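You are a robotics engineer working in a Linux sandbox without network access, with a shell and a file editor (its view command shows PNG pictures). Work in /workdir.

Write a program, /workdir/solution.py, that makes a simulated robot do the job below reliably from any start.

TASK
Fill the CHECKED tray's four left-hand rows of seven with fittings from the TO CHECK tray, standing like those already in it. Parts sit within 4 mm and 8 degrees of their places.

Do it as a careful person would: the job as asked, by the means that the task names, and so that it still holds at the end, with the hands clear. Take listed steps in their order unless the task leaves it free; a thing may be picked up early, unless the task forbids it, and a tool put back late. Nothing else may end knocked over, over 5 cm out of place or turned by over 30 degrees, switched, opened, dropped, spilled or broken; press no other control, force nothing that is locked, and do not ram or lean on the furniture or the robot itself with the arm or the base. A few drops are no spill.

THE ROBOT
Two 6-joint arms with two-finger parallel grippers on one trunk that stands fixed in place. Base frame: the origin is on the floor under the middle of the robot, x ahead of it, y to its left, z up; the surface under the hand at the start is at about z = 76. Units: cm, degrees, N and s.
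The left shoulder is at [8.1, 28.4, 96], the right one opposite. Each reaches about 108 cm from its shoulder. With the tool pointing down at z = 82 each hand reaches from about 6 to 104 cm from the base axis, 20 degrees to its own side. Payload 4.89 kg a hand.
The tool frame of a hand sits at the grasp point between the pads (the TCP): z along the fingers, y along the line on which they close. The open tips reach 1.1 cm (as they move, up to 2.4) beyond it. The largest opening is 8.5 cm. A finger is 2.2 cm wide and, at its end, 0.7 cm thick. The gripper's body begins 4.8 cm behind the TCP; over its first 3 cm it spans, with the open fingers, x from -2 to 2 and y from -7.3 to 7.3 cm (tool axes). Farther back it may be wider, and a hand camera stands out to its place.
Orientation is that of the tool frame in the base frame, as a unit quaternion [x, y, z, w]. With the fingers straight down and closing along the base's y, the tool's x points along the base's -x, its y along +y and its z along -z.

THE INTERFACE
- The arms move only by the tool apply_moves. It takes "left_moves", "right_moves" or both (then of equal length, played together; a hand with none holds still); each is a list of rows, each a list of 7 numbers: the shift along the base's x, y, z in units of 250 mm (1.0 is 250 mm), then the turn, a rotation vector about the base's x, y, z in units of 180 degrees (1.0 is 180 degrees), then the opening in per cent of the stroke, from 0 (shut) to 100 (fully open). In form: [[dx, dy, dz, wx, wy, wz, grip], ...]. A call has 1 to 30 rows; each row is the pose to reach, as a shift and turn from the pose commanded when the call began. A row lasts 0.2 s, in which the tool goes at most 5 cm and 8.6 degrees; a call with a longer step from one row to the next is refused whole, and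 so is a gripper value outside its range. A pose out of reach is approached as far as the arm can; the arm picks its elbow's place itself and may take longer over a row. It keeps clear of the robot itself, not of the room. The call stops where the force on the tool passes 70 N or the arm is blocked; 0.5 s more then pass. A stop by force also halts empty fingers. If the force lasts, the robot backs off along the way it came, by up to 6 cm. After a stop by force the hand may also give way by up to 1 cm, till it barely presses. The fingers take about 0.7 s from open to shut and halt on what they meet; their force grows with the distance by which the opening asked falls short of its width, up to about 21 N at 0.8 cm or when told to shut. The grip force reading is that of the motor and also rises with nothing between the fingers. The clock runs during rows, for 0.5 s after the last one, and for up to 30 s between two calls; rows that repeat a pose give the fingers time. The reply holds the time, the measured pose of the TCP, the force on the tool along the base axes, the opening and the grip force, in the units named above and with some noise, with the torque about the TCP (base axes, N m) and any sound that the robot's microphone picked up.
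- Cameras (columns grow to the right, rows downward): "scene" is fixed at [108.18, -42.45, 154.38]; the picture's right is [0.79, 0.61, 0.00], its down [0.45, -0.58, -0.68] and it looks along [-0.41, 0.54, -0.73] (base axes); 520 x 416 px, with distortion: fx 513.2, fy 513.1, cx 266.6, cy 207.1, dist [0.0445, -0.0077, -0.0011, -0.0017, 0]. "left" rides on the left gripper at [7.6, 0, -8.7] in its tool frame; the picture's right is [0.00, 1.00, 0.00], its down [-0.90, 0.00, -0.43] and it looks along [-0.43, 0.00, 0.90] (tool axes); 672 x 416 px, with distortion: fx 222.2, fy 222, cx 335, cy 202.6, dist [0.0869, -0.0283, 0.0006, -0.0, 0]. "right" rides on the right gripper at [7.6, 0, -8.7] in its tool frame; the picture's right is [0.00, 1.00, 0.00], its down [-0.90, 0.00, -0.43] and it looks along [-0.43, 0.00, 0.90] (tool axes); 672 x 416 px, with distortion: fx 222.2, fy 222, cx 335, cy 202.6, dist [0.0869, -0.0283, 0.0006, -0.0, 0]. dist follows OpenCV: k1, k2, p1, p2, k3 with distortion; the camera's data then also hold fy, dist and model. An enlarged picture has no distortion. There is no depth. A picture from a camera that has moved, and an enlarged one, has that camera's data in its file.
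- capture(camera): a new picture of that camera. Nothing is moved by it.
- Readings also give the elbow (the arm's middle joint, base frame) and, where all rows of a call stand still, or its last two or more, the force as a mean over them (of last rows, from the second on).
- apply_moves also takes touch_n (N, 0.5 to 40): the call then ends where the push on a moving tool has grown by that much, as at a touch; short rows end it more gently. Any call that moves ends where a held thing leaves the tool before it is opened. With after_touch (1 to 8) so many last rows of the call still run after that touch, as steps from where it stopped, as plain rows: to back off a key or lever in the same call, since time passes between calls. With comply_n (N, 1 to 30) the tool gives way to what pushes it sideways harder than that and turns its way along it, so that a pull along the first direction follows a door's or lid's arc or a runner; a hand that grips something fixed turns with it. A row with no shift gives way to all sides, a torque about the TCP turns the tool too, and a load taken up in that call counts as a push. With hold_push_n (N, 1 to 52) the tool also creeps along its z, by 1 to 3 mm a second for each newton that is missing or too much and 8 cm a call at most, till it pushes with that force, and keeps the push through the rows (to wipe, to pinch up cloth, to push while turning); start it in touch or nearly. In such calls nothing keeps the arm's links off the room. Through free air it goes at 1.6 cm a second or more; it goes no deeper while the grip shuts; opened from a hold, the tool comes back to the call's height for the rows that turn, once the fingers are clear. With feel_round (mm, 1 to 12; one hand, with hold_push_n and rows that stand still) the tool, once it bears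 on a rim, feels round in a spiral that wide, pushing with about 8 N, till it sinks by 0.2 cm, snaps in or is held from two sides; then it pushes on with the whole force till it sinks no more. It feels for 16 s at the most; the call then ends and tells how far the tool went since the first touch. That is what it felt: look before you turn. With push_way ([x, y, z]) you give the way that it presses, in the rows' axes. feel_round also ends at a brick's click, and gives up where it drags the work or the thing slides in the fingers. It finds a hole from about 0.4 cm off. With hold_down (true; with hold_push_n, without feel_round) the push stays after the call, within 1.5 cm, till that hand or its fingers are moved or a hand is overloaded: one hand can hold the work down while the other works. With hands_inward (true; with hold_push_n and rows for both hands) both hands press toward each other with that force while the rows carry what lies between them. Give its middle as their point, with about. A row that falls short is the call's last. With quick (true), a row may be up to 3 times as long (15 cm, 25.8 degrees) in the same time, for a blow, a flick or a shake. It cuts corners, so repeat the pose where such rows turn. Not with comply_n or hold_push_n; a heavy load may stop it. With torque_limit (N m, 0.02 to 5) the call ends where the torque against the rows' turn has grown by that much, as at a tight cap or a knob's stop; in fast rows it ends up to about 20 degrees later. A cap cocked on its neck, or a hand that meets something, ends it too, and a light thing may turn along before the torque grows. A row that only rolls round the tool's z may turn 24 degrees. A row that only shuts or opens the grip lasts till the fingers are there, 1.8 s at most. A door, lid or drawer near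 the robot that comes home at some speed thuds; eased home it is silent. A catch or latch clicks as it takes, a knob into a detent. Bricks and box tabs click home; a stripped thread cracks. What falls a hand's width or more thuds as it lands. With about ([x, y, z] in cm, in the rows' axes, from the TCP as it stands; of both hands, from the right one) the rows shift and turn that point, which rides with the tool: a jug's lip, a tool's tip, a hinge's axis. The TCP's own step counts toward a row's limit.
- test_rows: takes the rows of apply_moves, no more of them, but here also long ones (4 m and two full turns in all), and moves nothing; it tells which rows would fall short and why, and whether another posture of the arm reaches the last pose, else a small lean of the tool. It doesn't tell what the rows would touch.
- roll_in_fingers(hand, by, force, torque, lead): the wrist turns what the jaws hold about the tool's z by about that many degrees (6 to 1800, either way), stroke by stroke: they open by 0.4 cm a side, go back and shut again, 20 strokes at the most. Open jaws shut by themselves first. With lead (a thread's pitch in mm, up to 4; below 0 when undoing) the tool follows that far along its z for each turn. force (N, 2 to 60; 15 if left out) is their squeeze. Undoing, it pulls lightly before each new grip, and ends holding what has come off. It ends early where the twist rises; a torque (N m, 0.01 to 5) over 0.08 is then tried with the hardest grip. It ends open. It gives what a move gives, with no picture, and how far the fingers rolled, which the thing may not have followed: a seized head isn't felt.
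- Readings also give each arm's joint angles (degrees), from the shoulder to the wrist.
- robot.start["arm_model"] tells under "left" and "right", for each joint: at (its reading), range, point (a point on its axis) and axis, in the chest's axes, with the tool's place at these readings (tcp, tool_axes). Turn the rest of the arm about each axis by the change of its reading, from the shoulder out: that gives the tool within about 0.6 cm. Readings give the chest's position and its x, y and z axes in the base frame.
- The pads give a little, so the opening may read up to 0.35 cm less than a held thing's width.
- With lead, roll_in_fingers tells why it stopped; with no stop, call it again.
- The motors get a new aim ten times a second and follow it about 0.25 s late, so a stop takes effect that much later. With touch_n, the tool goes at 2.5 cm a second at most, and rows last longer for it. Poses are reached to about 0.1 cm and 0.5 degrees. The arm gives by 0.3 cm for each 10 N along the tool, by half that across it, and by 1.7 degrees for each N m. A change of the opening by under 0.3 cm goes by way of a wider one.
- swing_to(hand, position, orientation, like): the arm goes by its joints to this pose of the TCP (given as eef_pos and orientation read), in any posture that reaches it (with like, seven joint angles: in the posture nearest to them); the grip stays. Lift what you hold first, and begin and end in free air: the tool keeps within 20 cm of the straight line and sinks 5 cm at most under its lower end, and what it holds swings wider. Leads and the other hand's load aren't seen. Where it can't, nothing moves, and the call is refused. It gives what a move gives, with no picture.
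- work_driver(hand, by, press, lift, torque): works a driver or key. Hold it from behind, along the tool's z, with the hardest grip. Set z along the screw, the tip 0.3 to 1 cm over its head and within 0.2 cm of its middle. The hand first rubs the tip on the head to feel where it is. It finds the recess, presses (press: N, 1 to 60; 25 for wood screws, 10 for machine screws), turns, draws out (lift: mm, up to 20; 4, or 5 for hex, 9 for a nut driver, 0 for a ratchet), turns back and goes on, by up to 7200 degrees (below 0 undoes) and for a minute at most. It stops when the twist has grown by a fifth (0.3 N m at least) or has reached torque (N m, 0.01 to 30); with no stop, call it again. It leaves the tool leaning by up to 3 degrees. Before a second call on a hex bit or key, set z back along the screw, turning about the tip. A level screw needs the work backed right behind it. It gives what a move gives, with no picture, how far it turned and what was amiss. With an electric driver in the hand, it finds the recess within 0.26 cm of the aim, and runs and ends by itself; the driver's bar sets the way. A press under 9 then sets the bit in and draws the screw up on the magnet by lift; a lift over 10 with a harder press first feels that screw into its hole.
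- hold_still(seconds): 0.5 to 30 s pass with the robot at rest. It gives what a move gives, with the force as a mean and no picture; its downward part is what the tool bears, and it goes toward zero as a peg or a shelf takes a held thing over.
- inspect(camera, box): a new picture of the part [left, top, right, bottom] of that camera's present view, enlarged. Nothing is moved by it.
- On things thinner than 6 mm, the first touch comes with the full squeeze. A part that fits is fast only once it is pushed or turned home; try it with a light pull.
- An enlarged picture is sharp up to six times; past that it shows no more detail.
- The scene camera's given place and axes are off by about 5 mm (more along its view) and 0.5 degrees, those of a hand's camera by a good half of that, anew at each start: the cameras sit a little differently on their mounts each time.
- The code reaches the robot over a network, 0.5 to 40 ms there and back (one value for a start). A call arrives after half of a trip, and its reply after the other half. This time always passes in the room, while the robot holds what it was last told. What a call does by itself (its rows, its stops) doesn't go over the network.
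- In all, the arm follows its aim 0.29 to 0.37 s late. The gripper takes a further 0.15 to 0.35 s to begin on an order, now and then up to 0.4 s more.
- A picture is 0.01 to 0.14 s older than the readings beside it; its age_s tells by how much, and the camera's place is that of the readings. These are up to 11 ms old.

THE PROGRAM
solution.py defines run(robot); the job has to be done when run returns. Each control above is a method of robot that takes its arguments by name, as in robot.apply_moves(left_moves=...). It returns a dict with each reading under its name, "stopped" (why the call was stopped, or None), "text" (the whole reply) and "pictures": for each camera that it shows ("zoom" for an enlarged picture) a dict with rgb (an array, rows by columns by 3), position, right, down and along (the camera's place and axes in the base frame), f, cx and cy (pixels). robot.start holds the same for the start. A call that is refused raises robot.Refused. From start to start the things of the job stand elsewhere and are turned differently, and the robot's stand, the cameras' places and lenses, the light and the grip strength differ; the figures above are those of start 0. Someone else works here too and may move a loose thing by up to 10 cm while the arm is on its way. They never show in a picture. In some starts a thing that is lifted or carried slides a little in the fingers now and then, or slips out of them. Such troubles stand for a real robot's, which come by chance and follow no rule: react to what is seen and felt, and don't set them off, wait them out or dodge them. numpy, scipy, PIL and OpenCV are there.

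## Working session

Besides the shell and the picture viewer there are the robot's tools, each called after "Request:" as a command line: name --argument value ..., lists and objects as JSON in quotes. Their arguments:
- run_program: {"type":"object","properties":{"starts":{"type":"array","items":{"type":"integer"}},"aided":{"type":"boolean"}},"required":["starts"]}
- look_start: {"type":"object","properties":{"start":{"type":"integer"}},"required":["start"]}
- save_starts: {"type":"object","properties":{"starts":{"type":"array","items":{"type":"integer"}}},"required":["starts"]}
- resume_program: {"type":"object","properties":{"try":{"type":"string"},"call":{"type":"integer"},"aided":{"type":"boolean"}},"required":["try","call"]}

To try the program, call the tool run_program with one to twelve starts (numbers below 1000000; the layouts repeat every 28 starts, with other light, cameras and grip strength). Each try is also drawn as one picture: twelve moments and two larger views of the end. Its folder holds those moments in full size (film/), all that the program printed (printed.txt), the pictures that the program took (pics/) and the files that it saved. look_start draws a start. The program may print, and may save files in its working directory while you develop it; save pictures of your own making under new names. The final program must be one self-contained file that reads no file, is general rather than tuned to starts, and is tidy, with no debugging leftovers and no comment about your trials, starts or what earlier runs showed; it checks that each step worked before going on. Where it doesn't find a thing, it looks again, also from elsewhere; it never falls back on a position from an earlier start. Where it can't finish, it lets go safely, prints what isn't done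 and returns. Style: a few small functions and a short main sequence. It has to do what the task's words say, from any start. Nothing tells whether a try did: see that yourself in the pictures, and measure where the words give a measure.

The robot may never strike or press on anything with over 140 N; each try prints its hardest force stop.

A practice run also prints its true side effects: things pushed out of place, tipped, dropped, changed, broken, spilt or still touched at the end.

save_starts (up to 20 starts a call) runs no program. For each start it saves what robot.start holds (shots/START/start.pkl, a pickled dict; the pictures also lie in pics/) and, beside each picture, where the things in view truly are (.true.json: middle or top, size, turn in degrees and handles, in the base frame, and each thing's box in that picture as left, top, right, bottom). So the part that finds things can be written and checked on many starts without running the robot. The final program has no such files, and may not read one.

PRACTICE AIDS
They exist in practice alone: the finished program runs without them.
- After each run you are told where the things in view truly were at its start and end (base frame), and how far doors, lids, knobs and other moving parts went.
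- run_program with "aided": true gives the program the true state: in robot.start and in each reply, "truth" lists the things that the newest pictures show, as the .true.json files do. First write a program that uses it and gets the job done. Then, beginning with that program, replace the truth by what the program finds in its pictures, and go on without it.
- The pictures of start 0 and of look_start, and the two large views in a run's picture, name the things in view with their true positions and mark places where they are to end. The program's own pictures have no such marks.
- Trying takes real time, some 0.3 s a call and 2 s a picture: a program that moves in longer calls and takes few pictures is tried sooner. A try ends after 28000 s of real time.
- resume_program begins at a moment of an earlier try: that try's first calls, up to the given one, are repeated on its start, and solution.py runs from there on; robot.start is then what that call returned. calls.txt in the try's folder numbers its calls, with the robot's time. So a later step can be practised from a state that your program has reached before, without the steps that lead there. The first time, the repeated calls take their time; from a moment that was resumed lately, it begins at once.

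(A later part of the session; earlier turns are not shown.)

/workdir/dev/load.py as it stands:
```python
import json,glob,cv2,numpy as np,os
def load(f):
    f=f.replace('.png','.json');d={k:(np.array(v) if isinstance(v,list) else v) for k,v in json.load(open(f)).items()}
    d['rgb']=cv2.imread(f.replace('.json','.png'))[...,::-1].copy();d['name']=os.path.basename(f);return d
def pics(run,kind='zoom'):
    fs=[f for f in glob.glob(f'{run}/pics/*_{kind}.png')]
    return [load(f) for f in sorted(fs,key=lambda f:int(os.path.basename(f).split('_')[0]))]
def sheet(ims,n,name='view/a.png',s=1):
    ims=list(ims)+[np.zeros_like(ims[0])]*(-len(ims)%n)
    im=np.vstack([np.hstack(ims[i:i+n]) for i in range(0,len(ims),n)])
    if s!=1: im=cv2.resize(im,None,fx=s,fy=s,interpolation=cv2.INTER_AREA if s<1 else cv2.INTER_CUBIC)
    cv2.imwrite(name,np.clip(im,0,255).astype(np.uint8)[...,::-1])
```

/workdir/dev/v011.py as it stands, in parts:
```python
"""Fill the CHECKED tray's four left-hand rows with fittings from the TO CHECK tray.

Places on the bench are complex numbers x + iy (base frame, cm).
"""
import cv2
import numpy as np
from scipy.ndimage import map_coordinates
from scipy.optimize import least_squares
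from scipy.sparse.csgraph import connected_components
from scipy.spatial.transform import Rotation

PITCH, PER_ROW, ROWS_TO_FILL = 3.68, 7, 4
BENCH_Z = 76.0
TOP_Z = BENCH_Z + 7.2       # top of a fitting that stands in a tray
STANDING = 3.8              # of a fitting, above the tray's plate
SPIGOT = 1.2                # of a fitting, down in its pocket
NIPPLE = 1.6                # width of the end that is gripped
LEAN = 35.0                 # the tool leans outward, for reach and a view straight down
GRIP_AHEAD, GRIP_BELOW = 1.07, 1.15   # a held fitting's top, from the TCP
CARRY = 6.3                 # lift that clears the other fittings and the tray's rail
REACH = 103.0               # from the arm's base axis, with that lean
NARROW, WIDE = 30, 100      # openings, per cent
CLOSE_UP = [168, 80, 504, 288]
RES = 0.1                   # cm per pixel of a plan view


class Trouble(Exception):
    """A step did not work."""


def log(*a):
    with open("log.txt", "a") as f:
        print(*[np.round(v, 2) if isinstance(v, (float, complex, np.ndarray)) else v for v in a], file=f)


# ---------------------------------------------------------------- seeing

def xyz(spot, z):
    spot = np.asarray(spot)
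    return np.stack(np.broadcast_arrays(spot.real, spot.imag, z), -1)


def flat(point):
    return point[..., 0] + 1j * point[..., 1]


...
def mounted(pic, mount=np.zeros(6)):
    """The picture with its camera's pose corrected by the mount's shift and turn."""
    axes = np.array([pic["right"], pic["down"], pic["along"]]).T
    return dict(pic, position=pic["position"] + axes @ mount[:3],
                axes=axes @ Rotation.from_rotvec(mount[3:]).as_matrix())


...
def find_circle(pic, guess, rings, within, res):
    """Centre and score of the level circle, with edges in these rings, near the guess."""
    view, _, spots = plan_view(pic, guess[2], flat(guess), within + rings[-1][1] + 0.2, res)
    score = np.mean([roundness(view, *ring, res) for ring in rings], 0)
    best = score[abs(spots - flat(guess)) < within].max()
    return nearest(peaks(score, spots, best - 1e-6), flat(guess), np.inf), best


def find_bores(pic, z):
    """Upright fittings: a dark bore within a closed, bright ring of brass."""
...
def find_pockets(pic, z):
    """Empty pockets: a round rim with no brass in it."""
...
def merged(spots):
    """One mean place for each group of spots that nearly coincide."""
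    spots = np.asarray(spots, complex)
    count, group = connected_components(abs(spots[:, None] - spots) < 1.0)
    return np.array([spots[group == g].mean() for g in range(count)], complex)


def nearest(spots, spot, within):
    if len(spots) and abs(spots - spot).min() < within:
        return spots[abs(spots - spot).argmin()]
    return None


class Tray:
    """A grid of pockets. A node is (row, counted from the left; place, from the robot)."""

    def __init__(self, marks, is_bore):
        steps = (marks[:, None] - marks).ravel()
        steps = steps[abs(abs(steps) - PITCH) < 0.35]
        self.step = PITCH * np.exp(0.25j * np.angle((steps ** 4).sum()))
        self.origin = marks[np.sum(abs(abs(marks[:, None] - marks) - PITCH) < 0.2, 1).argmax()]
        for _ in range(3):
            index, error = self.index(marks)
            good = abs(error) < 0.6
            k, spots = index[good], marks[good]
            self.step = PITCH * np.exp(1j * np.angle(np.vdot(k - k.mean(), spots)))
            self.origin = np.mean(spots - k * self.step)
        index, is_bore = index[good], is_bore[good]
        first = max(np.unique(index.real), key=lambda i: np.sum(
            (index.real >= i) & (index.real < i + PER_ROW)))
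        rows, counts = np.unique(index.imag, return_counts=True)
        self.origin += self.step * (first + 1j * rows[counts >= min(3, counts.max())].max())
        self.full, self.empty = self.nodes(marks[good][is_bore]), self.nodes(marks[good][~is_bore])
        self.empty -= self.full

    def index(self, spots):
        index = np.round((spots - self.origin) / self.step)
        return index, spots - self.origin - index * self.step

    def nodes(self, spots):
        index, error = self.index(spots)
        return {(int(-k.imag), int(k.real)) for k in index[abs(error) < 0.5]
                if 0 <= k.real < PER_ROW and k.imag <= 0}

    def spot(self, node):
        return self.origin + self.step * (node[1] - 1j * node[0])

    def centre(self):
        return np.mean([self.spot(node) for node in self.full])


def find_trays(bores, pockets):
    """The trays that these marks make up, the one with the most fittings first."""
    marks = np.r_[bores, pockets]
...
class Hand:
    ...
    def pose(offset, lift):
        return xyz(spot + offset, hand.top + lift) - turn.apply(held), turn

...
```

View /workdir/view/a.png

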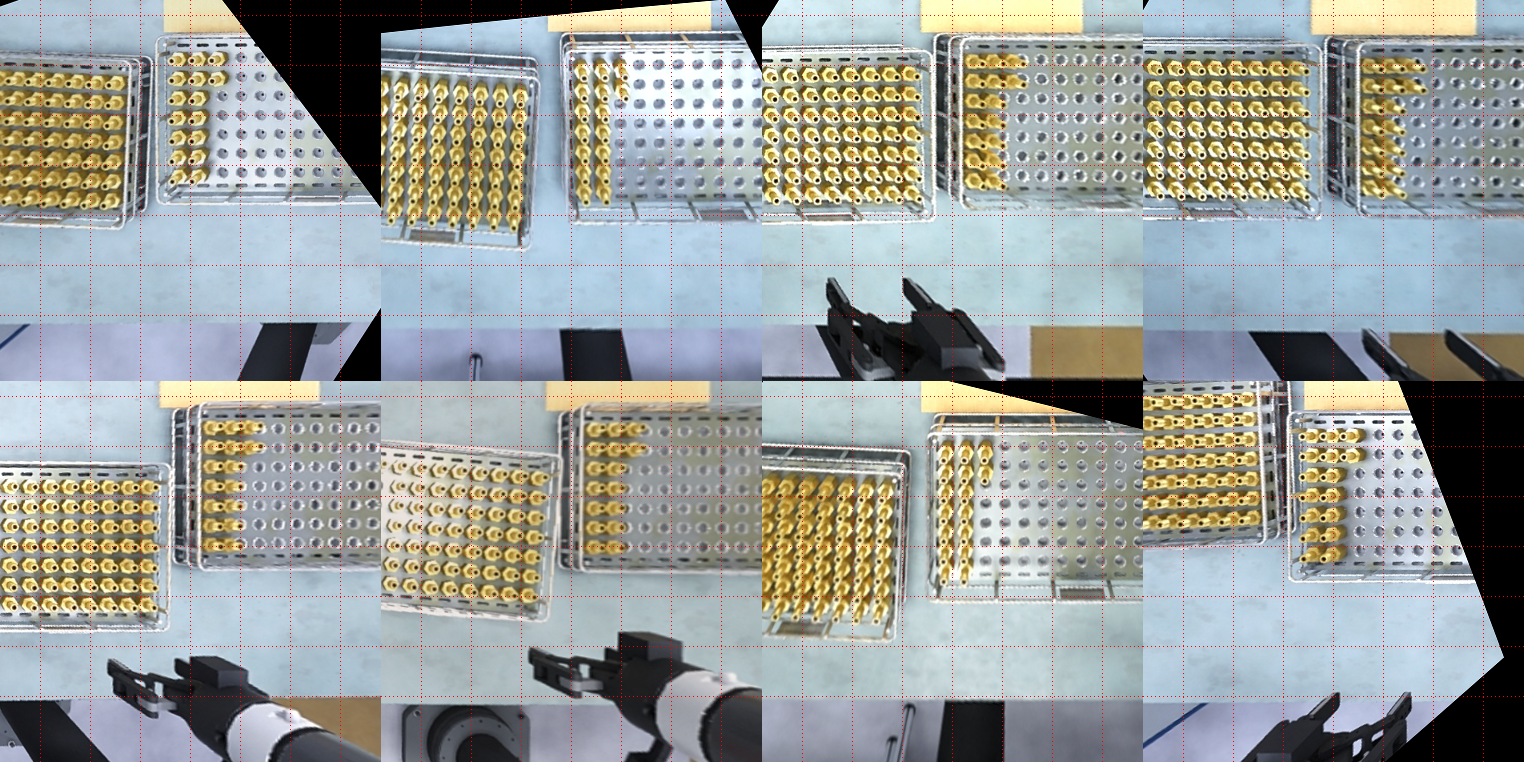

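```bash
cd /workdir && python3 - <<'E'
old=open('dev/v011.py').read()
seeing=old[old.index('def xyz('):old.index('class Tray:')]
open('dev/seeing.txt','w').write(seeing)
head='''"""Fill the CHECKED tray's four left-hand rows with fittings from the TO CHECK tray.

Places on the bench are complex numbers x + iy (base frame, cm).
"""
import itertools

import cv2
import numpy as np
from scipy.ndimage import map_coordinates
from scipy.optimize import differential_evolution, least_squares
from scipy.sparse.csgraph import connected_components
from scipy.spatial.transform import Rotation

PITCH, PER_ROW, ROWS = 3.68, 7, 12
WANTED = set(itertools.product(range(4), range(PER_ROW)))
BENCH_Z, PLATE_Z, TOP_Z = 76.0, 79.4, 83.2      # the last: rails, and fittings in a tray
LENGTH, SPIGOT, NIPPLE = 5.0, 1.2, 1.6          # a fitting; its lower end; its top's width
SHAPE = [(-2.5, -1.3, 0.84), (-1.3, 0.5, 1.42), (0.5, 2.5, 0.78)]   # from, to, radius
LEAN = 35.0                 # the tool leans outward, for reach and a view straight down
HOLD = (0.22, 0.0, 1.56)    # a held fitting's top, in the tool frame
CARRY = 6.3                 # lift that clears the other fittings and the rails
HIGH = TOP_Z + 16           # free air
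EASY_REACH = 96.0           # from the arm's base axis
NARROW, WIDE = 30, 100      # openings, per cent
CLOSE_UP = [168, 80, 504, 288]
RES = 0.1                   # cm per pixel of a plan view
UP = np.array([0.0, 0.0, 1.0])


class Trouble(Exception):
    """A step did not work."""


# ---------------------------------------------------------------- seeing

'''
rest='''class Tray:
    """A grid of pockets. A node is (row, counted from the left; place, from the robot)."""

    def __init__(self, marks, is_bore):
        steps = (marks[:, None] - marks).ravel()
        steps = steps[abs(abs(steps) - PITCH) < 0.35]
        self.step = PITCH * np.exp(0.25j * np.angle((steps ** 4).sum()))
        self.origin = marks[np.sum(abs(abs(marks[:, None] - marks) - PITCH) < 0.2, 1).argmax()]
        for _ in range(3):
            index, error = self.index(marks)
            good = abs(error) < 0.6
            k, spots = index[good], marks[good]
            self.step = PITCH * np.exp(1j * np.angle(np.vdot(k - k.mean(), spots)))
            self.origin = np.mean(spots - k * self.step)
        first = max(np.unique(k.real), key=lambda i: np.sum((k.real >= i) & (k.real < i + PER_ROW)))
        rows, counts = np.unique(k.imag, return_counts=True)
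        rows = rows[counts >= min(3, counts.max())]
        self.origin += self.step * (first + 1j * rows.max())
        self.rows, self.last_row = range(ROWS), int(np.ptp(rows))
        self.full = self.nodes(marks[is_bore])
        self.empty = self.nodes(marks[~is_bore]) - self.full

    def index(self, spots):
        index = np.round((spots - self.origin) / self.step)
        return index, spots - self.origin - index * self.step

    def nodes(self, spots, within=0.5):
        index, error = self.index(spots)
        return {(int(-k.imag), int(k.real)) for k in index[abs(error) < within]
                if 0 <= k.real < PER_ROW and -k.imag in self.rows}

    def spot(self, node):
        return self.origin + self.step * (node[1] - 1j * node[0])

    def centre(self):
        return np.mean([self.spot(node) for node in self.full or WANTED])

    def confirm(self, bores, pockets):
        """The grid's offset in a new picture, which must agree with what is known of it."""
        _, error = self.index(bores)
        if (len(self.nodes(bores) & self.full) < 3 or self.nodes(bores) & self.empty
                or self.nodes(pockets) & self.full):
            raise Trouble("a tray is not as it was")
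        error = error[abs(error) < 0.5]
        return np.median(error.real) + 1j * np.median(error.imag)


def find_trays(bores, pockets):
    """The trays that these marks make up, the one with the most fittings first."""
    marks = np.r_[bores, pockets]
    is_bore = np.arange(len(marks)) < len(bores)
    count, group = connected_components(abs(abs(marks[:, None] - marks) - PITCH) < 0.35)
    trays = [Tray(marks[group == g], is_bore[group == g]) for g in range(count)
             if np.sum(is_bore[group == g]) >= 4]
    return sorted(trays, key=lambda tray: -len(tray.full))


# ---------------------------------------------------------------- moving

class Hand:
    """One arm with its gripper and camera. Every move starts from the measured pose."""

    def __init__(self, robot, side):
        self.robot, self.side = robot, side
        self.sign = 1 if side == "left" else -1
        self.base = complex(*robot.start["arm_model"][side]["point"][0][:2])
        self.grip, self.holding, self.lost = WIDE, False, None
        self.calibrated, self.mount = False, np.zeros(6)
        self.top, self.hold = TOP_Z, np.array(HOLD)
        self.read(robot.start)
        camera = mounted(robot.start["pictures"][side])
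        self.camera_at = self.turn.inv().apply(camera["position"] - self.at)

    def read(self, reply):
        """Take in a reply; true unless its call was stopped or fell short."""
        self.at = np.array(reply[self.side + "_eef_pos"])
        self.turn = Rotation.from_quat(reply[self.side + "_orientation"])
        self.width = reply[self.side + "_gripper_width"]
        if self.holding and (self.width < 0.8 or "left the tool" in str(reply["stopped"])):
            self.holding, self.lost = False, flat(self.at + self.turn.apply(self.hold))
            raise Trouble("a fitting slipped out of the fingers")
        return not reply.get("stopped") and "out of reach" not in reply.get("text", "")

    def way(self, spot):
        """The way the tool leans: outward, and off the line that the wrist cannot roll to."""
        return np.exp(1j * (np.angle(spot - self.base) - np.radians(10) * self.sign))

    def turned(self, spot, lean=LEAN, roll=180):
        """The tool leaning toward a spot; a roll of 180 puts the camera on top."""
        angles = [np.angle(self.way(spot), deg=True), 180 - lean, -self.sign * roll]
        return Rotation.from_euler("ZYZ", angles, degrees=True)

    def over(self, spot, lift):
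        """The pose that holds a fitting upright over the spot, lift higher than in a tray."""
        turn = self.turned(spot)
        return xyz(spot, self.top + lift) - turn.apply(self.hold), turn

    def shifted(self, shift):
        return self.at + shift, self.turn

    def move(self, *poses, grip=None, step=4.0, rest=1, **options):
        """Go through the poses in straight lines; true if nothing stopped the tool."""
        self.grip = self.grip if grip is None else grip
        self.holding &= self.grip == 0
        rows, at, turn = [], self.at, self.turn
        for goal, goal_turn in poses or [(at, turn)]:
            swing = (goal_turn * turn.inv()).as_rotvec()
            count = int(max(np.linalg.norm(goal - at) / step, np.linalg.norm(swing) / 0.14)) + 1
            for part in np.arange(1, count + 1) / count:
                total = Rotation.from_rotvec(part * swing) * turn * self.turn.inv()
                rows.append([*(at + part * (goal - at) - self.at) / 25,
                             *total.as_rotvec() / np.pi, self.grip])
            at, turn = goal, goal_turn
        rows = np.array(rows + rows[-1:] * rest).tolist()
        return self.read(self.robot.apply_moves(**{self.side + "_moves": rows}, **options))

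    def go(self, *poses, **options):
        if not self.move(*poses, **options):
            raise Trouble("the arm did not get where it was sent")

    def centre_on(self, pose, within):
        for _ in range(5):
            if abs(flat(pose[0] - self.at)) < within and abs(pose[0][2] - self.at[2]) < 0.12:
                return
            self.go(pose)

    def rise(self, z=HIGH):
        if self.at[2] < z - 1:
            self.move(self.shifted((z - self.at[2]) * UP), step=2.0)

    def swing(self, spot, turn):
        """Up into free air, and there by the joints to any orientation over the spot."""
        self.rise()
        self.read(self.robot.swing_to(hand=self.side, position=xyz(spot, HIGH + 3).tolist(),
                                      orientation=turn.as_quat().tolist(),
                                      like=self.robot.start[self.side + "_joint angles"]))

    def retreat(self):
        """Clear of the work, and turned as for work."""
        if not self.holding:
            self.move(grip=max(self.grip, NARROW), rest=0)
        spot = self.base + (flat(self.at) - self.base) * min(1, 90 / abs(flat(self.at) - self.base))
        self.swing(spot, self.turned(spot))

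    def park(self):
        """Back to the arm's own side of the bench, fingers down."""
        spot = self.base + 46
        self.swing(spot, self.turned(spot, 0, 0))
        self.calibrated = False

    def look(self, box=None):
        if box is None:
            pic = self.robot.capture(camera=self.side)["pictures"][self.side]
        else:
            pic = self.robot.inspect(camera=self.side, box=box)["pictures"]["zoom"]
        return mounted(pic, self.mount)

    def view(self, spot, height, short=6.0, lean=LEAN, roll=180):
        """A picture from that high over the fittings, and that short of the spot."""
        away = min(abs(spot - self.base) - short, 74 + 0.6 * lean)
        foot = self.base + away * (spot - self.base) / abs(spot - self.base)
        turn = self.turned(foot, lean, roll)
        self.go((xyz(foot, self.top + height) - turn.apply(self.camera_at), turn),
                grip=0 if self.holding else WIDE, rest=2)
        return self.look()

    def close_up(self, spot):
        """A picture from carrying height, with the spot just ahead of the fingers."""
        at, turn = self.over(spot, CARRY)
        self.go((at - xyz(4 * self.way(spot), 0), turn), grip=0 if self.holding else NARROW, rest=2)
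        return self.look(CLOSE_UP)

    def marks(self, pic):
        return find_bores(pic, self.top), find_pockets(pic, self.top + PLATE_Z - TOP_Z)


# ---------------------------------------------------------------- finding the work

def calibrate(hand, spot):
    """Find how the camera sits on its mount, from views that must agree on the fittings."""
    hand.mount = np.zeros(6)
    views = [(24, 12, 5, 10), (22, 8, 12, 70), (24, 6, 20, 130), (26, 10), (18, 2)]
    pics = [hand.view(spot, *view) for view in views]
    seen = [find_bores(pic, hand.top) for pic in pics]
    if min(map(len, seen)) < 6:
        raise Trouble("too few fittings in sight")
    rays = [(xyz(s, hand.top) - pic["position"]) @ pic["axes"] for s, pic in zip(seen, pics)]
    spots = np.concatenate(seen)
    _, group = connected_components(abs(spots[:, None] - spots) < 1.2)
    size = np.bincount(group)

    def misfit(guess):
        hits = []
        for pic, ray in zip(pics, rays):
            camera = mounted(pic, guess[:6])
            way = ray @ camera["axes"].T
            reach = (TOP_Z + guess[6] - camera["position"][2]) / way[:, 2]
            hits.append(flat(camera["position"]) + reach * flat(way))
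        hits = np.concatenate(hits)
        means = (np.bincount(group, hits.real) + 1j * np.bincount(group, hits.imag)) / size
        error = (hits - means[group]) / 0.03
        return np.r_[error.real, error.imag, guess / [0.3, 0.3, 0.3, 0.006, 0.006, 0.006, 0.2]]

    fit = least_squares(misfit, np.zeros(7), loss="cauchy")
    if np.median(abs(fit.fun)) > 0.8 or np.sum(size == len(views)) < 4:
        raise Trouble("the views do not agree")
    hand.mount, hand.top, hand.calibrated = fit.x[:6], TOP_Z + fit.x[6], True


def survey(hand, hints):
    """Look down on both trays; gives the TO CHECK tray and the emptier, CHECKED one."""
    hand.rise(TOP_Z + 12)
    queue, visited, bores, pockets = list(hints), [], [], []
    while queue and len(visited) < 12:
        visited.append(queue.pop(0))
        new_bores, new_pockets = hand.marks(hand.view(visited[-1], 26))
        bores, pockets = np.r_[bores, new_bores], np.r_[pockets, new_pockets]
        trays = find_trays(merged(bores), merged(pockets))[:2]
        wishes = [tray.centre() for tray in trays]
        if len(trays) == 1:
            wishes += [wishes[0] - 28j, wishes[0] + 28j]
        if len(trays) == 2:
            source, target = trays
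            wishes += [target.spot(node) for node in sorted(WANTED - target.full - target.empty)]
            wishes += [target.spot((0, 3)), source.spot((source.last_row, 3))]
        wishes = [wish for wish in wishes if nearest(np.array(visited), wish, 6) is None]
        if len(trays) == 2 and not wishes:
            source.rows = range(source.last_row + 1 - ROWS, source.last_row + 1)
            return source, target
        queue = wishes[:1] + queue
    raise Trouble("the two trays were not found")


def reach_needed(hand, source, target):
    holes = WANTED - target.full
    fittings = sorted(abs(source.spot(node) - hand.base) for node in source.full)
    return max(fittings[:len(holes)] + [abs(target.spot(node) - hand.base) for node in holes])


# ---------------------------------------------------------------- one fitting

def pick(hand, spot, level=0.0):
    """Grip the top of the fitting that stands there, level higher than in a tray."""
    if spot is None:
        raise Trouble("a fitting is not where it was")
    hand.go(hand.over(spot, CARRY - 2), hand.over(spot, level + 2.2))
    hand.centre_on(hand.over(spot, level + 2.2), 0.25)
    hand.go(hand.over(spot, level), step=0.5, touch_n=5)
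    hand.centre_on(hand.over(spot, level), 0.1)
    hand.go(grip=0, rest=0)
    if abs(hand.width - NIPPLE) > 0.25:
        raise Trouble("the fingers missed the fitting")
    hand.holding = True


def lift(hand):
    rise = hand.over(flat(hand.at), CARRY)[0][2] - hand.at[2]
    hand.go(hand.shifted(1.6 * UP), hand.shifted(rise * UP), step=1.6, rest=0)


def held_foot(hand, pic):
    """How far the held fitting's lower end, seen down its bore, is from where it should be."""
    due = hand.at + hand.turn.apply(hand.hold)
    top, score = find_circle(pic, due, [(0.38, 0.45), (0.62, 0.7)], 1.0, 0.025)
    if top is None or score < 0.4:
        return 0
    hand.hold[1] = hand.turn.inv().apply(xyz(top, due[2]) - hand.at)[1]
    foot, score = find_circle(pic, xyz(top, due[2] - LENGTH), [(0.37, 0.45)], 0.4, 0.03)
    foot = top if foot is None or score < 0.5 else foot
    return foot - flat(hand.at + hand.turn.apply(hand.hold))


def sinks_in(hand, spot):
    """Lower the fitting until it touches; true if it went down into the pocket."""
    hand.centre_on(hand.over(spot, SPIGOT + 0.6), 0.06)
    hand.move(hand.over(spot, -0.3), step=0.3, rest=0, touch_n=4)
    return hand.at[2] < hand.over(spot, 0.8)[0][2]


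def place(hand, tray, node):
    """Seat the held fitting, feeling for the pocket if need be; true if it is in."""
    inner, outer = (r * np.exp(2j * np.pi * np.arange(n) / n) for r, n in ((0.14, 6), (0.28, 11)))
    for offsets in ([0, 0, *inner], [0, *inner * 1j, *outer]):
        pic = hand.close_up(tray.spot(node))
        bores, pockets = hand.marks(pic)
        spot = tray.spot(node) + tray.confirm(bores, pockets)
        pocket = nearest(pockets, spot, 0.3)
        spot = (spot if pocket is None else (spot + pocket) / 2) - held_foot(hand, pic)
        hand.go(hand.over(spot, CARRY))
        hand.go(hand.over(spot, SPIGOT + 0.6), step=0.5, touch_n=5)
        seated = any(sinks_in(hand, spot + offset) for offset in offsets)
        if seated:
            hand.go(grip=NARROW, rest=0)
            tray.full.add(node)
            tray.empty.discard(node)
        lift(hand)
        if seated:
            return True
    return False


def take(hand, source, target, hole):
    """Pick a fitting that is near the hole and within easy reach; first any that is astray."""
    tray, nodes = (target, target.full - WANTED) if target.full - WANTED else (source, source.full)
    node = min(nodes, key=lambda n: max(abs(tray.spot(n) - hand.base), EASY_REACH)
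               + 0.3 * abs(tray.spot(n) - target.spot(hole)))
    bores, pockets = hand.marks(hand.close_up(tray.spot(node)))
    pick(hand, nearest(bores, tray.spot(node) + tray.confirm(bores, pockets), 0.5))
    tray.full.remove(node)
    tray.empty.add(node)
    lift(hand)


def fill(hand, source, target):
    for hole in sorted(WANTED - target.full, key=lambda node: (node[0], -node[1])):
        if not hand.holding:
            take(hand, source, target, hole)
        if not place(hand, target, hole):
            set_down(hand, source, target, UP)
            raise Trouble("a fitting would not go in")


# ---------------------------------------------------------------- a fitting that fell

def stray_views(hand, spot):
    side = 1j * hand.way(spot)
    return [hand.view(spot + aside * side, 19, short)
            for aside, short in ((0, 0), (10, 8), (0, 16), (-10, 8), (0, 6))]


def fetch(hand, source, target):
    spot, hand.lost = hand.lost, None
    stray_views(hand, spot)


def set_down(hand, source, target, axis):
    pass


# ---------------------------------------------------------------- the job

def first_hints(robot):
    """Where to look: at the fittings that the hands see already, then along the bench."""
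    pics = [mounted(robot.start["pictures"][side]) for side in ("left", "right")]
    bores = np.concatenate([find_bores(pic, TOP_Z) for pic in pics])
    seen = [np.median(bores.real) + 1j * np.median(bores.imag)] if len(bores) else []
    return seen + [x + 1j * y for x in (72, 88) for y in (20, 0, -20)]


def run(robot):
    hand, other = Hand(robot, "left"), Hand(robot, "right")
    hints, trays = first_hints(robot), None
    other.park()
    for _ in range(12):
        try:
            if not hand.calibrated:
                calibrate(hand, hints[0])
            if hand.lost is not None:
                fetch(hand, *trays)
            trays = survey(hand, hints)
            hints = [tray.centre() for tray in trays[::-1]] + hints
            if WANTED <= trays[1].full:
                break
            limit = max(EASY_REACH, reach_needed(other, *trays) + 1)
            if reach_needed(hand, *trays) > limit and not hand.holding:
                hand.park()
                hand, other = other, hand
            else:
                fill(hand, *trays)
        except (Trouble, robot.Refused) as trouble:
            print(trouble)
            hand.retreat()
    hand.park()
'''
open('dev/core.py','w').write(head+seeing+rest)
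E
cat > dev/tail_log.py <<'E'


# ================================================================ development logging
import pickle as _pickle
_clock = [0.0]
def log(*a):
    with open("log.txt", "a") as f:
        print("%6.1f" % _clock[0], *[np.round(v, 2) if isinstance(v, (float, complex, np.ndarray)) else v for v in a], file=f)
def print_(*a):
    log("PRINT", *a)
def _wrap(owner, name, before=None, after=None):
    old = globals()[name] if owner is None else getattr(owner, name)
    def new(*a, **k):
        if before: before(*a, **k)
        try:
            r = old(*a, **k)
        except Exception as e:
            if not getattr(e, "logged", 0):
                e.logged = 1
                log("TROUBLE in", name, repr(e)[:300])
            raise
        if after: after(r, *a, **k)
        return r
    if owner is None: globals()[name] = new
    else: setattr(owner, name, new)
def _read(h, reply):
    h.reply = reply
    _clock[0] = reply["clock"]
    s = reply.get("stopped")
    if s and "changed by as much" not in s: log("STOP", s[:90], np.array(reply[h.side + "_eef_pos"]), reply[h.side + "_gripper_width"])
    if "out of reach" in reply.get("text", ""): log("SHORT", [l for l in reply["text"].split("\n") if "reach" in l])
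    for l in reply.get("text", "").split("\n"):
        if "sound" in l or "hear" in l: log("SOUND", l)
_wrap(Hand, "read", _read)
_wrap(Hand, "go"); _wrap(Tray, "confirm", after=lambda r, t, b, p: log("  confirm", r, len(t.nodes(b) & t.full)))
_wrap(Hand, "swing", after=lambda r, h, s, t: log("  swung", h.side, h.at, h.reply[h.side + "_joint angles"]))
_wrap(None, "calibrate", after=lambda r, h, s: log("calib", h.side, h.mount[:3], np.degrees(h.mount[3:]), h.top))
_wrap(None, "survey", after=lambda r, h, s: log("survey", h.side, [(np.round(t.spot((k, 0)), 2), round(float(np.angle(t.step, deg=True)), 1), len(t.full), len(t.empty)) for t, k in zip(r, (r[0].last_row, 0))], "holes", len(WANTED - r[1].full)))
_wrap(None, "pick", after=lambda r, h, s, *a: log("  grip", s, h.width, h.reply[h.side + "_grasp_force"]))
_wrap(None, "held_foot", after=lambda r, h, p: log("  foot", complex(r / h.way(flat(h.at))), float(h.hold[1]), h.width))
_wrap(None, "sinks_in", after=lambda r, h, s: log("  in", complex((flat(h.at - h.over(s, 0)[0])) / h.way(s)), float(h.at[2] - h.over(s, 0)[0][2]), bool(r)))
_wrap(None, "place", before=lambda h, t, n: log("place", n))
_wrap(None, "take")
_wrap(None, "fetch", before=lambda h, *t: log("FETCH", h.lost))
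_n = [0]
def _save(r, h, spot):
    _n[0] += 1
    _pickle.dump(dict(pics=r, spot=spot, top=h.top, side=h.side, base=h.base, trays=[t.__dict__ for t in _trays[0]]), open("stray%d.pkl" % _n[0], "wb"))
_trays = [None]
_wrap(None, "survey", after=lambda r, h, s: _trays.__setitem__(0, r))
_wrap(None, "stray_views", after=_save)
E
cat dev/core.py dev/tail_log.py > solution.py; python3 -c "import solution"
cat > dev/sum.py <<'E'
import sys,glob,re
for d in sorted(glob.glob(f'runs/{sys.argv[1]}_start*'),key=lambda d:int(d.split('start')[1])):
    L=[l for l in open(d+'/log.txt').read().split('\n') if l]
    S=[l for l in L if l[7:].startswith('survey')]
    print('==',d,'ins',sum(l[7:].startswith('  in') for l in L),'places',sum(l[7:].startswith('place') for l in L),'surveys',len(S),S[-1][14:19] if S else '',S[-1][-8:] if S else '',L[-1][:6])
    c=0
    for l in L:
        t=l[7:];w=t.split()
        if t.startswith('  grip'): c+=1;g=float(l[:6])
        odd=False
        if t.startswith('  foot'): odd=abs(complex(w[1]))>.2 or abs(float(w[3])-1.58)>.08 or complex(w[1])==0
        if t.startswith('  in'): odd=.12<abs(float(w[2]))<1.05 or float(w[2])>1.25
        if odd or re.match('STOP|TROUBLE|SHORT|FETCH|SOUND|PRINT|STRAY|GRASP|DROP',t): print('  c',c,'+%.1f'%(float(l[:6])-g) if c else '',t[:150].replace('; the commanded pose is now the measured one',''))
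E
```

```text
(no output)
```

Request:
run_program --starts '[2,9,12,15]'

```text
start 2: the program ran to its end; ended at 318 s after 230 calls; force stops 0; side effects: source fitting is still touched; picture: runs/013_start2/film.png
truly, at the start (base frame, cm): brass fitting middle [83.0, -2.8, 80.7], turned 86.0 degrees; brass fitting middle [83.1, -6.5, 80.7], turned 35.0 degrees; brass fitting middle [83.1, -10.1, 80.7], turned 79.0 degrees; brass fitting middle [79.3, -10.2, 80.7], turned -77.0 degrees; brass fitting middle [61.0, -2.8, 80.7], turned -26.0 degrees; brass fitting middle [64.6, -2.7, 80.7], turned -150.0 degrees; brass fitting middle [68.3, -2.8, 80.7], turned 160.0 degrees; brass fitting middle [72.0, -2.7, 80.7], turned -28.0 degrees; brass fitting middle [75.7, -2.8, 80.7], turned -31.0 degrees; brass fitting middle [79.4, -2.8, 80.7], turned 144.0 degrees; brass fitting middle [60.9, -6.4, 80.7], turned -139.0 degrees; brass fitting middle [64.7, -6.4, 80.7], turned 159.0 degrees; brass fitting middle [68.3, -6.4, 80.7], turned -142.0 degrees; brass fitting middle [71.9, -6.4, 80.7], turned -85.0 degrees; brass fitting middle [75.6, -6.5, 80.7], turned 143.0 degrees; brass fitting middle [79.3, -6.5, 80.7], turned 144.0 degrees
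truly, at the end (base frame, cm): brass fitting middle [83.0, -2.8, 80.7], turned 86.0 degrees; brass fitting middle [83.1, -6.5, 80.7], turned 35.0 degrees; brass fitting middle [83.1, -10.1, 80.7], turned 79.0 degrees; brass fitting middle [79.3, -10.2, 80.7], turned -77.0 degrees; brass fitting middle [61.0, -2.8, 80.7], turned -26.0 degrees; brass fitting middle [64.6, -2.7, 80.7], turned -150.0 degrees; brass fitting middle [68.3, -2.8, 80.7], turned 160.0 degrees; brass fitting middle [72.0, -2.7, 80.7], turned -28.0 degrees; brass fitting middle [75.7, -2.8, 80.7], turned -31.0 degrees; brass fitting middle [79.4, -2.8, 80.7], turned 144.0 degrees; brass fitting middle [60.9, -6.4, 80.7], turned -139.0 degrees; brass fitting middle [64.7, -6.4, 80.7], turned 159.0 degrees; brass fitting middle [68.3, -6.4, 80.7], turned -142.0 degrees; brass fitting middle [71.9, -6.4, 80.7], turned -85.0 degrees; brass fitting middle [75.6, -6.5, 80.7], turned 143.0 degrees; brass fitting middle [79.3, -6.5, 80.7], turned 144.0 degrees
a tray is not as it was
a tray is not as it was
a tray is not as it was
a tray is not as it was
a tray is not as it was
a tray is not as it was
a tray is not as it was
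a tray is not as it was
a tray is not as it was
a tray is not as it was
a tray is not as it was
a tray is not as it was

start 9: the program ran to its end; ended at 441 s after 312 calls; force stops 0; side effects: none; picture: runs/013_start9/film.png
truly, at the start (base frame, cm): brass fitting middle [98.0, 12.2, 80.7], turned 86.0 degrees; brass fitting middle [98.1, 8.5, 80.7], turned 35.0 degrees; brass fitting middle [98.1, 4.9, 80.7], turned 79.0 degrees; brass fitting middle [94.3, 4.8, 80.7], turned -77.0 degrees; brass fitting middle [76.0, 12.2, 80.7], turned -26.0 degrees; brass fitting middle [79.6, 12.3, 80.7], turned -150.0 degrees; brass fitting middle [83.3, 12.2, 80.7], turned 160.0 degrees; brass fitting middle [87.0, 12.3, 80.7], turned -28.0 degrees; brass fitting middle [90.7, 12.2, 80.7], turned -31.0 degrees; brass fitting middle [94.4, 12.2, 80.7], turned 144.0 degrees; brass fitting middle [75.9, 8.6, 80.7], turned -139.0 degrees; brass fitting middle [79.7, 8.6, 80.7], turned 159.0 degrees; brass fitting middle [83.3, 8.6, 80.7], turned -142.0 degrees; brass fitting middle [87.0, 8.5, 80.7], turned -85.0 degrees; brass fitting middle [90.6, 8.5, 80.7], turned 143.0 degrees; brass fitting middle [94.3, 8.5, 80.7], turned 144.0 degrees
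truly, at the end (base frame, cm): brass fitting middle [98.0, 12.2, 80.7], turned 86.0 degrees; brass fitting middle [98.1, 8.5, 80.7], turned 35.0 degrees; brass fitting middle [98.1, 4.9, 80.7], turned 79.0 degrees; brass fitting middle [94.3, 4.8, 80.7], turned -77.0 degrees; brass fitting middle [76.0, 12.2, 80.7], turned -26.0 degrees; brass fitting middle [79.6, 12.3, 80.7], turned -150.0 degrees; brass fitting middle [83.3, 12.2, 80.7], turned 160.0 degrees; brass fitting middle [87.0, 12.3, 80.7], turned -28.0 degrees; brass fitting middle [90.7, 12.2, 80.7], turned -31.0 degrees; brass fitting middle [94.4, 12.2, 80.7], turned 144.0 degrees; brass fitting middle [75.9, 8.6, 80.7], turned -139.0 degrees; brass fitting middle [79.7, 8.6, 80.7], turned 159.0 degrees; brass fitting middle [83.3, 8.6, 80.7], turned -142.0 degrees; brass fitting middle [87.0, 8.5, 80.7], turned -85.0 degrees; brass fitting middle [90.6, 8.5, 80.7], turned 143.0 degrees; brass fitting middle [94.3, 8.5, 80.7], turned 144.0 degrees
a fitting slipped out of the fingers
a fitting slipped out of the fingers

start 12: the program ran to its end; ended at 339 s after 245 calls; force stops 0; side effects: source fitting is still touched; picture: runs/013_start12/film.png
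truly, at the start (base frame, cm): brass fitting middle [88.0, 7.2, 80.7], turned 86.0 degrees; brass fitting middle [88.1, 3.5, 80.7], turned 35.0 degrees; brass fitting middle [88.1, -0.1, 80.7], turned 79.0 degrees; brass fitting middle [84.3, -0.2, 80.7], turned -77.0 degrees; brass fitting middle [66.0, 7.2, 80.7], turned -26.0 degrees; brass fitting middle [69.6, 7.3, 80.7], turned -150.0 degrees; brass fitting middle [73.3, 7.2, 80.7], turned 160.0 degrees; brass fitting middle [77.0, 7.3, 80.7], turned -28.0 degrees; brass fitting middle [80.7, 7.2, 80.7], turned -31.0 degrees; brass fitting middle [84.4, 7.2, 80.7], turned 144.0 degrees; brass fitting middle [65.9, 3.6, 80.7], turned -139.0 degrees; brass fitting middle [69.7, 3.6, 80.7], turned 159.0 degrees; brass fitting middle [73.3, 3.6, 80.7], turned -142.0 degrees; brass fitting middle [77.0, 3.6, 80.7], turned -85.0 degrees; brass fitting middle [80.6, 3.5, 80.7], turned 143.0 degrees; brass fitting middle [84.3, 3.5, 80.7], turned 144.0 degrees
truly, at the end (base frame, cm): brass fitting middle [88.0, 7.2, 80.7], turned 86.0 degrees; brass fitting middle [88.1, 3.5, 80.7], turned 35.0 degrees; brass fitting middle [88.1, -0.1, 80.7], turned 79.0 degrees; brass fitting middle [84.3, -0.2, 80.7], turned -77.0 degrees; brass fitting middle [66.0, 7.2, 80.7], turned -26.0 degrees; brass fitting middle [69.6, 7.3, 80.7], turned -150.0 degrees; brass fitting middle [73.3, 7.2, 80.7], turned 160.0 degrees; brass fitting middle [77.0, 7.3, 80.7], turned -28.0 degrees; brass fitting middle [80.7, 7.2, 80.7], turned -31.0 degrees; brass fitting middle [84.4, 7.2, 80.7], turned 144.0 degrees; brass fitting middle [65.9, 3.6, 80.7], turned -139.0 degrees; brass fitting middle [69.7, 3.6, 80.7], turned 159.0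 degrees; brass fitting middle [73.3, 3.6, 80.7], turned -142.0 degrees; brass fitting middle [77.0, 3.6, 80.7], turned -85.0 degrees; brass fitting middle [80.6, 3.5, 80.7], turned 143.0 degrees; brass fitting middle [84.3, 3.5, 80.7], turned 144.0 degrees
a tray is not as it was
a tray is not as it was
a tray is not as it was
a tray is not as it was
a tray is not as it was
a tray is not as it was
a tray is not as it was
a tray is not as it was
a tray is not as it was
a tray is not as it was
a tray is not as it was
a tray is not as it was

start 15: the program ran to its end; ended at 377 s after 264 calls; force stops 0; side effects: none; picture: runs/013_start15/film.png
truly, at the start (base frame, cm): brass fitting middle [98.0, 7.2, 80.7], turned 86.0 degrees; brass fitting middle [98.1, 3.5, 80.7], turned 35.0 degrees; brass fitting middle [98.1, -0.1, 80.7], turned 79.0 degrees; brass fitting middle [94.3, -0.2, 80.7], turned -77.0 degrees; brass fitting middle [76.0, 7.2, 80.7], turned -26.0 degrees; brass fitting middle [79.6, 7.3, 80.7], turned -150.0 degrees; brass fitting middle [83.3, 7.2, 80.7], turned 160.0 degrees; brass fitting middle [87.0, 7.3, 80.7], turned -28.0 degrees; brass fitting middle [90.7, 7.2, 80.7], turned -31.0 degrees; brass fitting middle [94.4, 7.2, 80.7], turned 144.0 degrees; brass fitting middle [75.9, 3.6, 80.7], turned -139.0 degrees; brass fitting middle [79.7, 3.6, 80.7], turned 159.0 degrees; brass fitting middle [83.3, 3.6, 80.7], turned -142.0 degrees; brass fitting middle [87.0, 3.6, 80.7], turned -85.0 degrees; brass fitting middle [90.6, 3.5, 80.7], turned 143.0 degrees; brass fitting middle [94.3, 3.5, 80.7], turned 144.0 degrees
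truly, at the end (base frame, cm): brass fitting middle [98.0, 7.2, 80.7], turned 86.0 degrees; brass fitting middle [98.1, 3.5, 80.7], turned 35.0 degrees; brass fitting middle [98.1, -0.1, 80.7], turned 79.0 degrees; brass fitting middle [94.3, -0.2, 80.7], turned -77.0 degrees; brass fitting middle [76.0, 7.2, 80.7], turned -26.0 degrees; brass fitting middle [79.6, 7.3, 80.7], turned -150.0 degrees; brass fitting middle [83.3, 7.2, 80.7], turned 160.0 degrees; brass fitting middle [87.0, 7.3, 80.7], turned -28.0 degrees; brass fitting middle [90.7, 7.2, 80.7], turned -31.0 degrees; brass fitting middle [94.4, 7.2, 80.7], turned 144.0 degrees; brass fitting middle [75.9, 3.6, 80.7], turned -139.0 degrees; brass fitting middle [79.7, 3.6, 80.7], turned 159.0 degrees; brass fitting middle [83.3, 3.6, 80.7], turned -142.0 degrees; brass fitting middle [87.0, 3.6, 80.7], turned -85.0 degrees; brass fitting middle [90.6, 3.5, 80.7], turned 143.0 degrees; brass fitting middle [94.3, 3.5, 80.7], turned 144.0 degrees
a fitting slipped out of the fingers
```

```bash
cd /workdir && python3 dev/sum.py 013 | uniq | cut -c1-150 | awk '!/not as it was/ || n++<3'; head -40 runs/013_start2/log.txt | cut -c1-200;  grep -B8 -A8 -m1 "not as it was" runs/013_start12/log.txt | cut -c1-200
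```

```text
== runs/013_start2 ins 5 places 17 surveys 12 left   holes 7  317.6
  c 1 +12.0   in (-0.03-0.04j) -0.13 True
  c 6 +3.6 TROUBLE in confirm Trouble('a tray is not as it was')
  c 6 +18.7 TROUBLE in confirm Trouble('a tray is not as it was')
  c 6 +34.4 TROUBLE in confirm Trouble('a tray is not as it was')
== runs/013_start9 ins 13 places 13 surveys 4 left   holes 0  441.5
  c 7 +1.8 STOP stopped in row 4 (left hand): the held thing left the tool; the commanded pose is now the  [84.5  26.74 90.6 ] 0.01
  c 7 +1.8 TROUBLE in read Trouble('a fitting slipped out of the fingers')
  c 7 +6.0 FETCH (85.49+26.31j)
  c 9 +3.6 STOP stopped in row 8 (left hand): the held thing left the tool; the commanded pose is now the  [85.9   5.1  90.68] 0.0
  c 9 +3.6 TROUBLE in read Trouble('a fitting slipped out of the fingers')
  c 9 +7.7 FETCH (86.76+4.47j)
  c 10 +11.5   in (0.02+0.04j) 0.35 True
== runs/013_start12 ins 5 places 17 surveys 12 left   holes 7  338.6
== runs/013_start15 ins 12 places 12 surveys 4 right  holes 0  377.3
  c 3 +1.4 TROUBLE in read Trouble('a fitting slipped out of the fingers')
  c 3 +5.3 FETCH (71.03+20.81j)
  c 12 +11.6   in (0.03+0.03j) 0.29 True
   1.9   swung right [ 51.98 -42.04 102.21] [-17.2, -4.6, 0.0, 112.4, 107.8, 89.6, -27.2]
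  13.4 calib left [-0.22 -0.06 -0.86] [ 0.    0.24 -0.21] 83.11
  22.3 survey left [(np.complex128(58.65+8.74j), 0.9, 56, 11), (np.complex128(60.99-2.68j), -0.1, 16, 31)] holes 12
  24.4   confirm (-0.03-0.03j) 9
  29.2   grip (77.02+9j) 1.6 24.9
  30.9 place (2, 4)
  33.0   confirm (-0.03-0.05j) 8
  33.0   foot (-0.02+0.08j) -0.04 1.6
  41.2   in (-0.03-0.04j) -0.13 True
  46.4   confirm (-0.06-0.01j) 11
  51.6   grip (73.28+8.99j) 1.54 24.3
  53.0 place (2, 3)
  55.1   confirm (-0.04-0.04j) 11
  55.1   foot (0.01+0.09j) -0.02 1.54
  62.3   in (0.01-0.06j) -0.03 True
  67.4   confirm (-0.07-0.01j) 13
  73.6   grip (69.61+8.86j) 1.54 25.0
  75.1 place (2, 2)
  77.2   confirm (-0.06-0.03j) 11
  77.2   foot (-0.06-0.04j) -0.02 1.54
  85.1   in (0.07-0.03j) -0.02 True
  90.2   confirm (-0.07-0.03j) 11
  95.1   grip (65.92+8.85j) 1.59 24.3
  96.6 place (2, 1)
  98.5   confirm (-0.08-0.05j) 10
  98.5   foot (-0.02-0.01j) 0.02 1.59
 106.6   in (0.06+0.03j) -0.09 True
 112.3   confirm (-0.06-0.03j) 11
 117.2   grip (62.27+8.71j) 1.54 24.2
 118.7 place (2, 0)
 120.6   confirm (-0.05-0.04j) 11
 120.6   foot (-0.1-0.01j) -0.05 1.54
 127.6   in (0.06+0.01j) -0.03 True
 132.9   confirm (-0.02-0.02j) 5
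 137.8   grip (80.73+9.06j) 1.59 24.8
 139.3 place (3, 6)
 141.4 TROUBLE in confirm Trouble('a tray is not as it was')
 144.5   swung left [ 79.41 -10.09 102.17] [23.5, 43.1, 0.0, 62.3, 138.3, 77.7, 161.6]
 153.4 survey left [(np.complex128(58.64+8.73j), 0.9, 43, 18), (np.complex128(61-2.71j), -0.1, 21, 25)] holes 7
 153.4 place (3, 6)
 122.8   grip (66.87+19.72j) 1.58 39.0
 124.2 place (2, 0)
 126.3   confirm (-0.07+0.01j) 11
 126.3   foot (0.06+0.03j) -0.07 1.58
 134.3   in (-0.02+0.09j) -0.03 True
 139.5   confirm (0.02+0.02j) 5
 145.7   grip (85.27+18.33j) 1.56 38.6
 147.1 place (3, 6)
 149.2 TROUBLE in confirm Trouble('a tray is not as it was')
 152.3   swung left [ 84.28  -0.49 102.16] [16.5, 41.7, 0.0, 64.7, 139.1, 77.7, 161.3]
 164.4 survey left [(np.complex128(63.24+19.99j), -4.5, 43, 24), (np.complex128(65.99+7.33j), 0.0, 21, 29)] holes 7
 164.4 place (3, 6)
 167.5 TROUBLE in confirm Trouble('a tray is not as it was')
 170.6   swung left [ 84.19  -0.51 102.19] [16.4, 41.6, 0.0, 65.1, 139.6, 77.3, 161.5]
 177.3 survey left [(np.complex128(66.91+19.7j), -4.5, 30, 22), (np.complex128(65.99+7.29j), 0.1, 21, 28)] holes 7
 177.3 place (3, 6)
 180.9 TROUBLE in confirm Trouble('a tray is not as it was')
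```

```bash
cd /workdir && python3 - <<'E'
import sys,pickle;sys.path.insert(0,'dev')
from load import *
d=pickle.load(open('runs/013_start9/stray2.pkl','rb'))
sheet([p['rgb'] for p in d['pics']][:4],2)
print([np.round(p['position'],1) for p in d['pics']])
E
grep -A40 "row 8" runs/013_start9/log.txt | cut -c1-170 | head -30
```

```text
[array([ 86.5,   4.2, 102. ]), array([ 85.1,  15.1, 102.2]), array([ 72. ,  10.8, 102.2]), array([7.450e+01, 1.000e-01, 1.019e+02]), array([ 81.2,   6.6, 102.3])]
 258.2 STOP stopped in row 8 (left hand): the held thing left the tool; the commanded pose is now the  [85.9   5.1  90.68] 0.0
 258.2 TROUBLE in read Trouble('a fitting slipped out of the fingers')
 262.3   swung left [ 85.94   5.24 102.22] [12.5, 40.1, 0.0, 67.4, 140.4, 77.5, 161.1]
 262.3 FETCH (86.76+4.47j)
 289.2 survey left [(np.complex128(66.9+24.38j), -4.8, 48, 22), (np.complex128(76+12.19j), -0.0, 23, 59)] holes 5
 291.7   confirm -0.02j 7
 298.7   grip (89.52+29.89j) 1.55 37.0
 300.2 place (3, 4)
 302.7   confirm (-0.04-0.05j) 11
 302.7   foot (0.04+0.02j) 0.06 1.55
 310.2   in (0.02+0.04j) 0.35 True
 315.6   confirm (-0.07+0.01j) 13
 323.7   grip (78.07+27.15j) 1.62 36.7
 325.2 place (3, 3)
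 327.5   confirm (-0.03-0.04j) 13
 327.5   foot (0.07+0.03j) 0.04 1.62
 335.2   in (-0.01+0.08j) -0.11 True
 340.8   confirm (-0.06-0.03j) 11
 349.1   grip (70.51+24.01j) 1.57 36.7
 350.6 place (3, 2)
 352.9   confirm (-0.03-0.03j) 12
 352.9   foot (-0.05+0.04j) 0.02 1.57
 363.0   in (-0.07+0.11j) -0.02 True
 369.1   confirm (-0.08-0.01j) 11
 375.1   grip (66.89+24.4j) 1.62 36.8
 376.6 place (3, 1)
 378.9   confirm (-0.01-0.01j) 12
 378.9   foot (-0.02+0.05j) 0.02 1.62
 387.1   in (0.07-0.03j) 0.02 True
 392.6   confirm (-0.05+0.01j) 13
```

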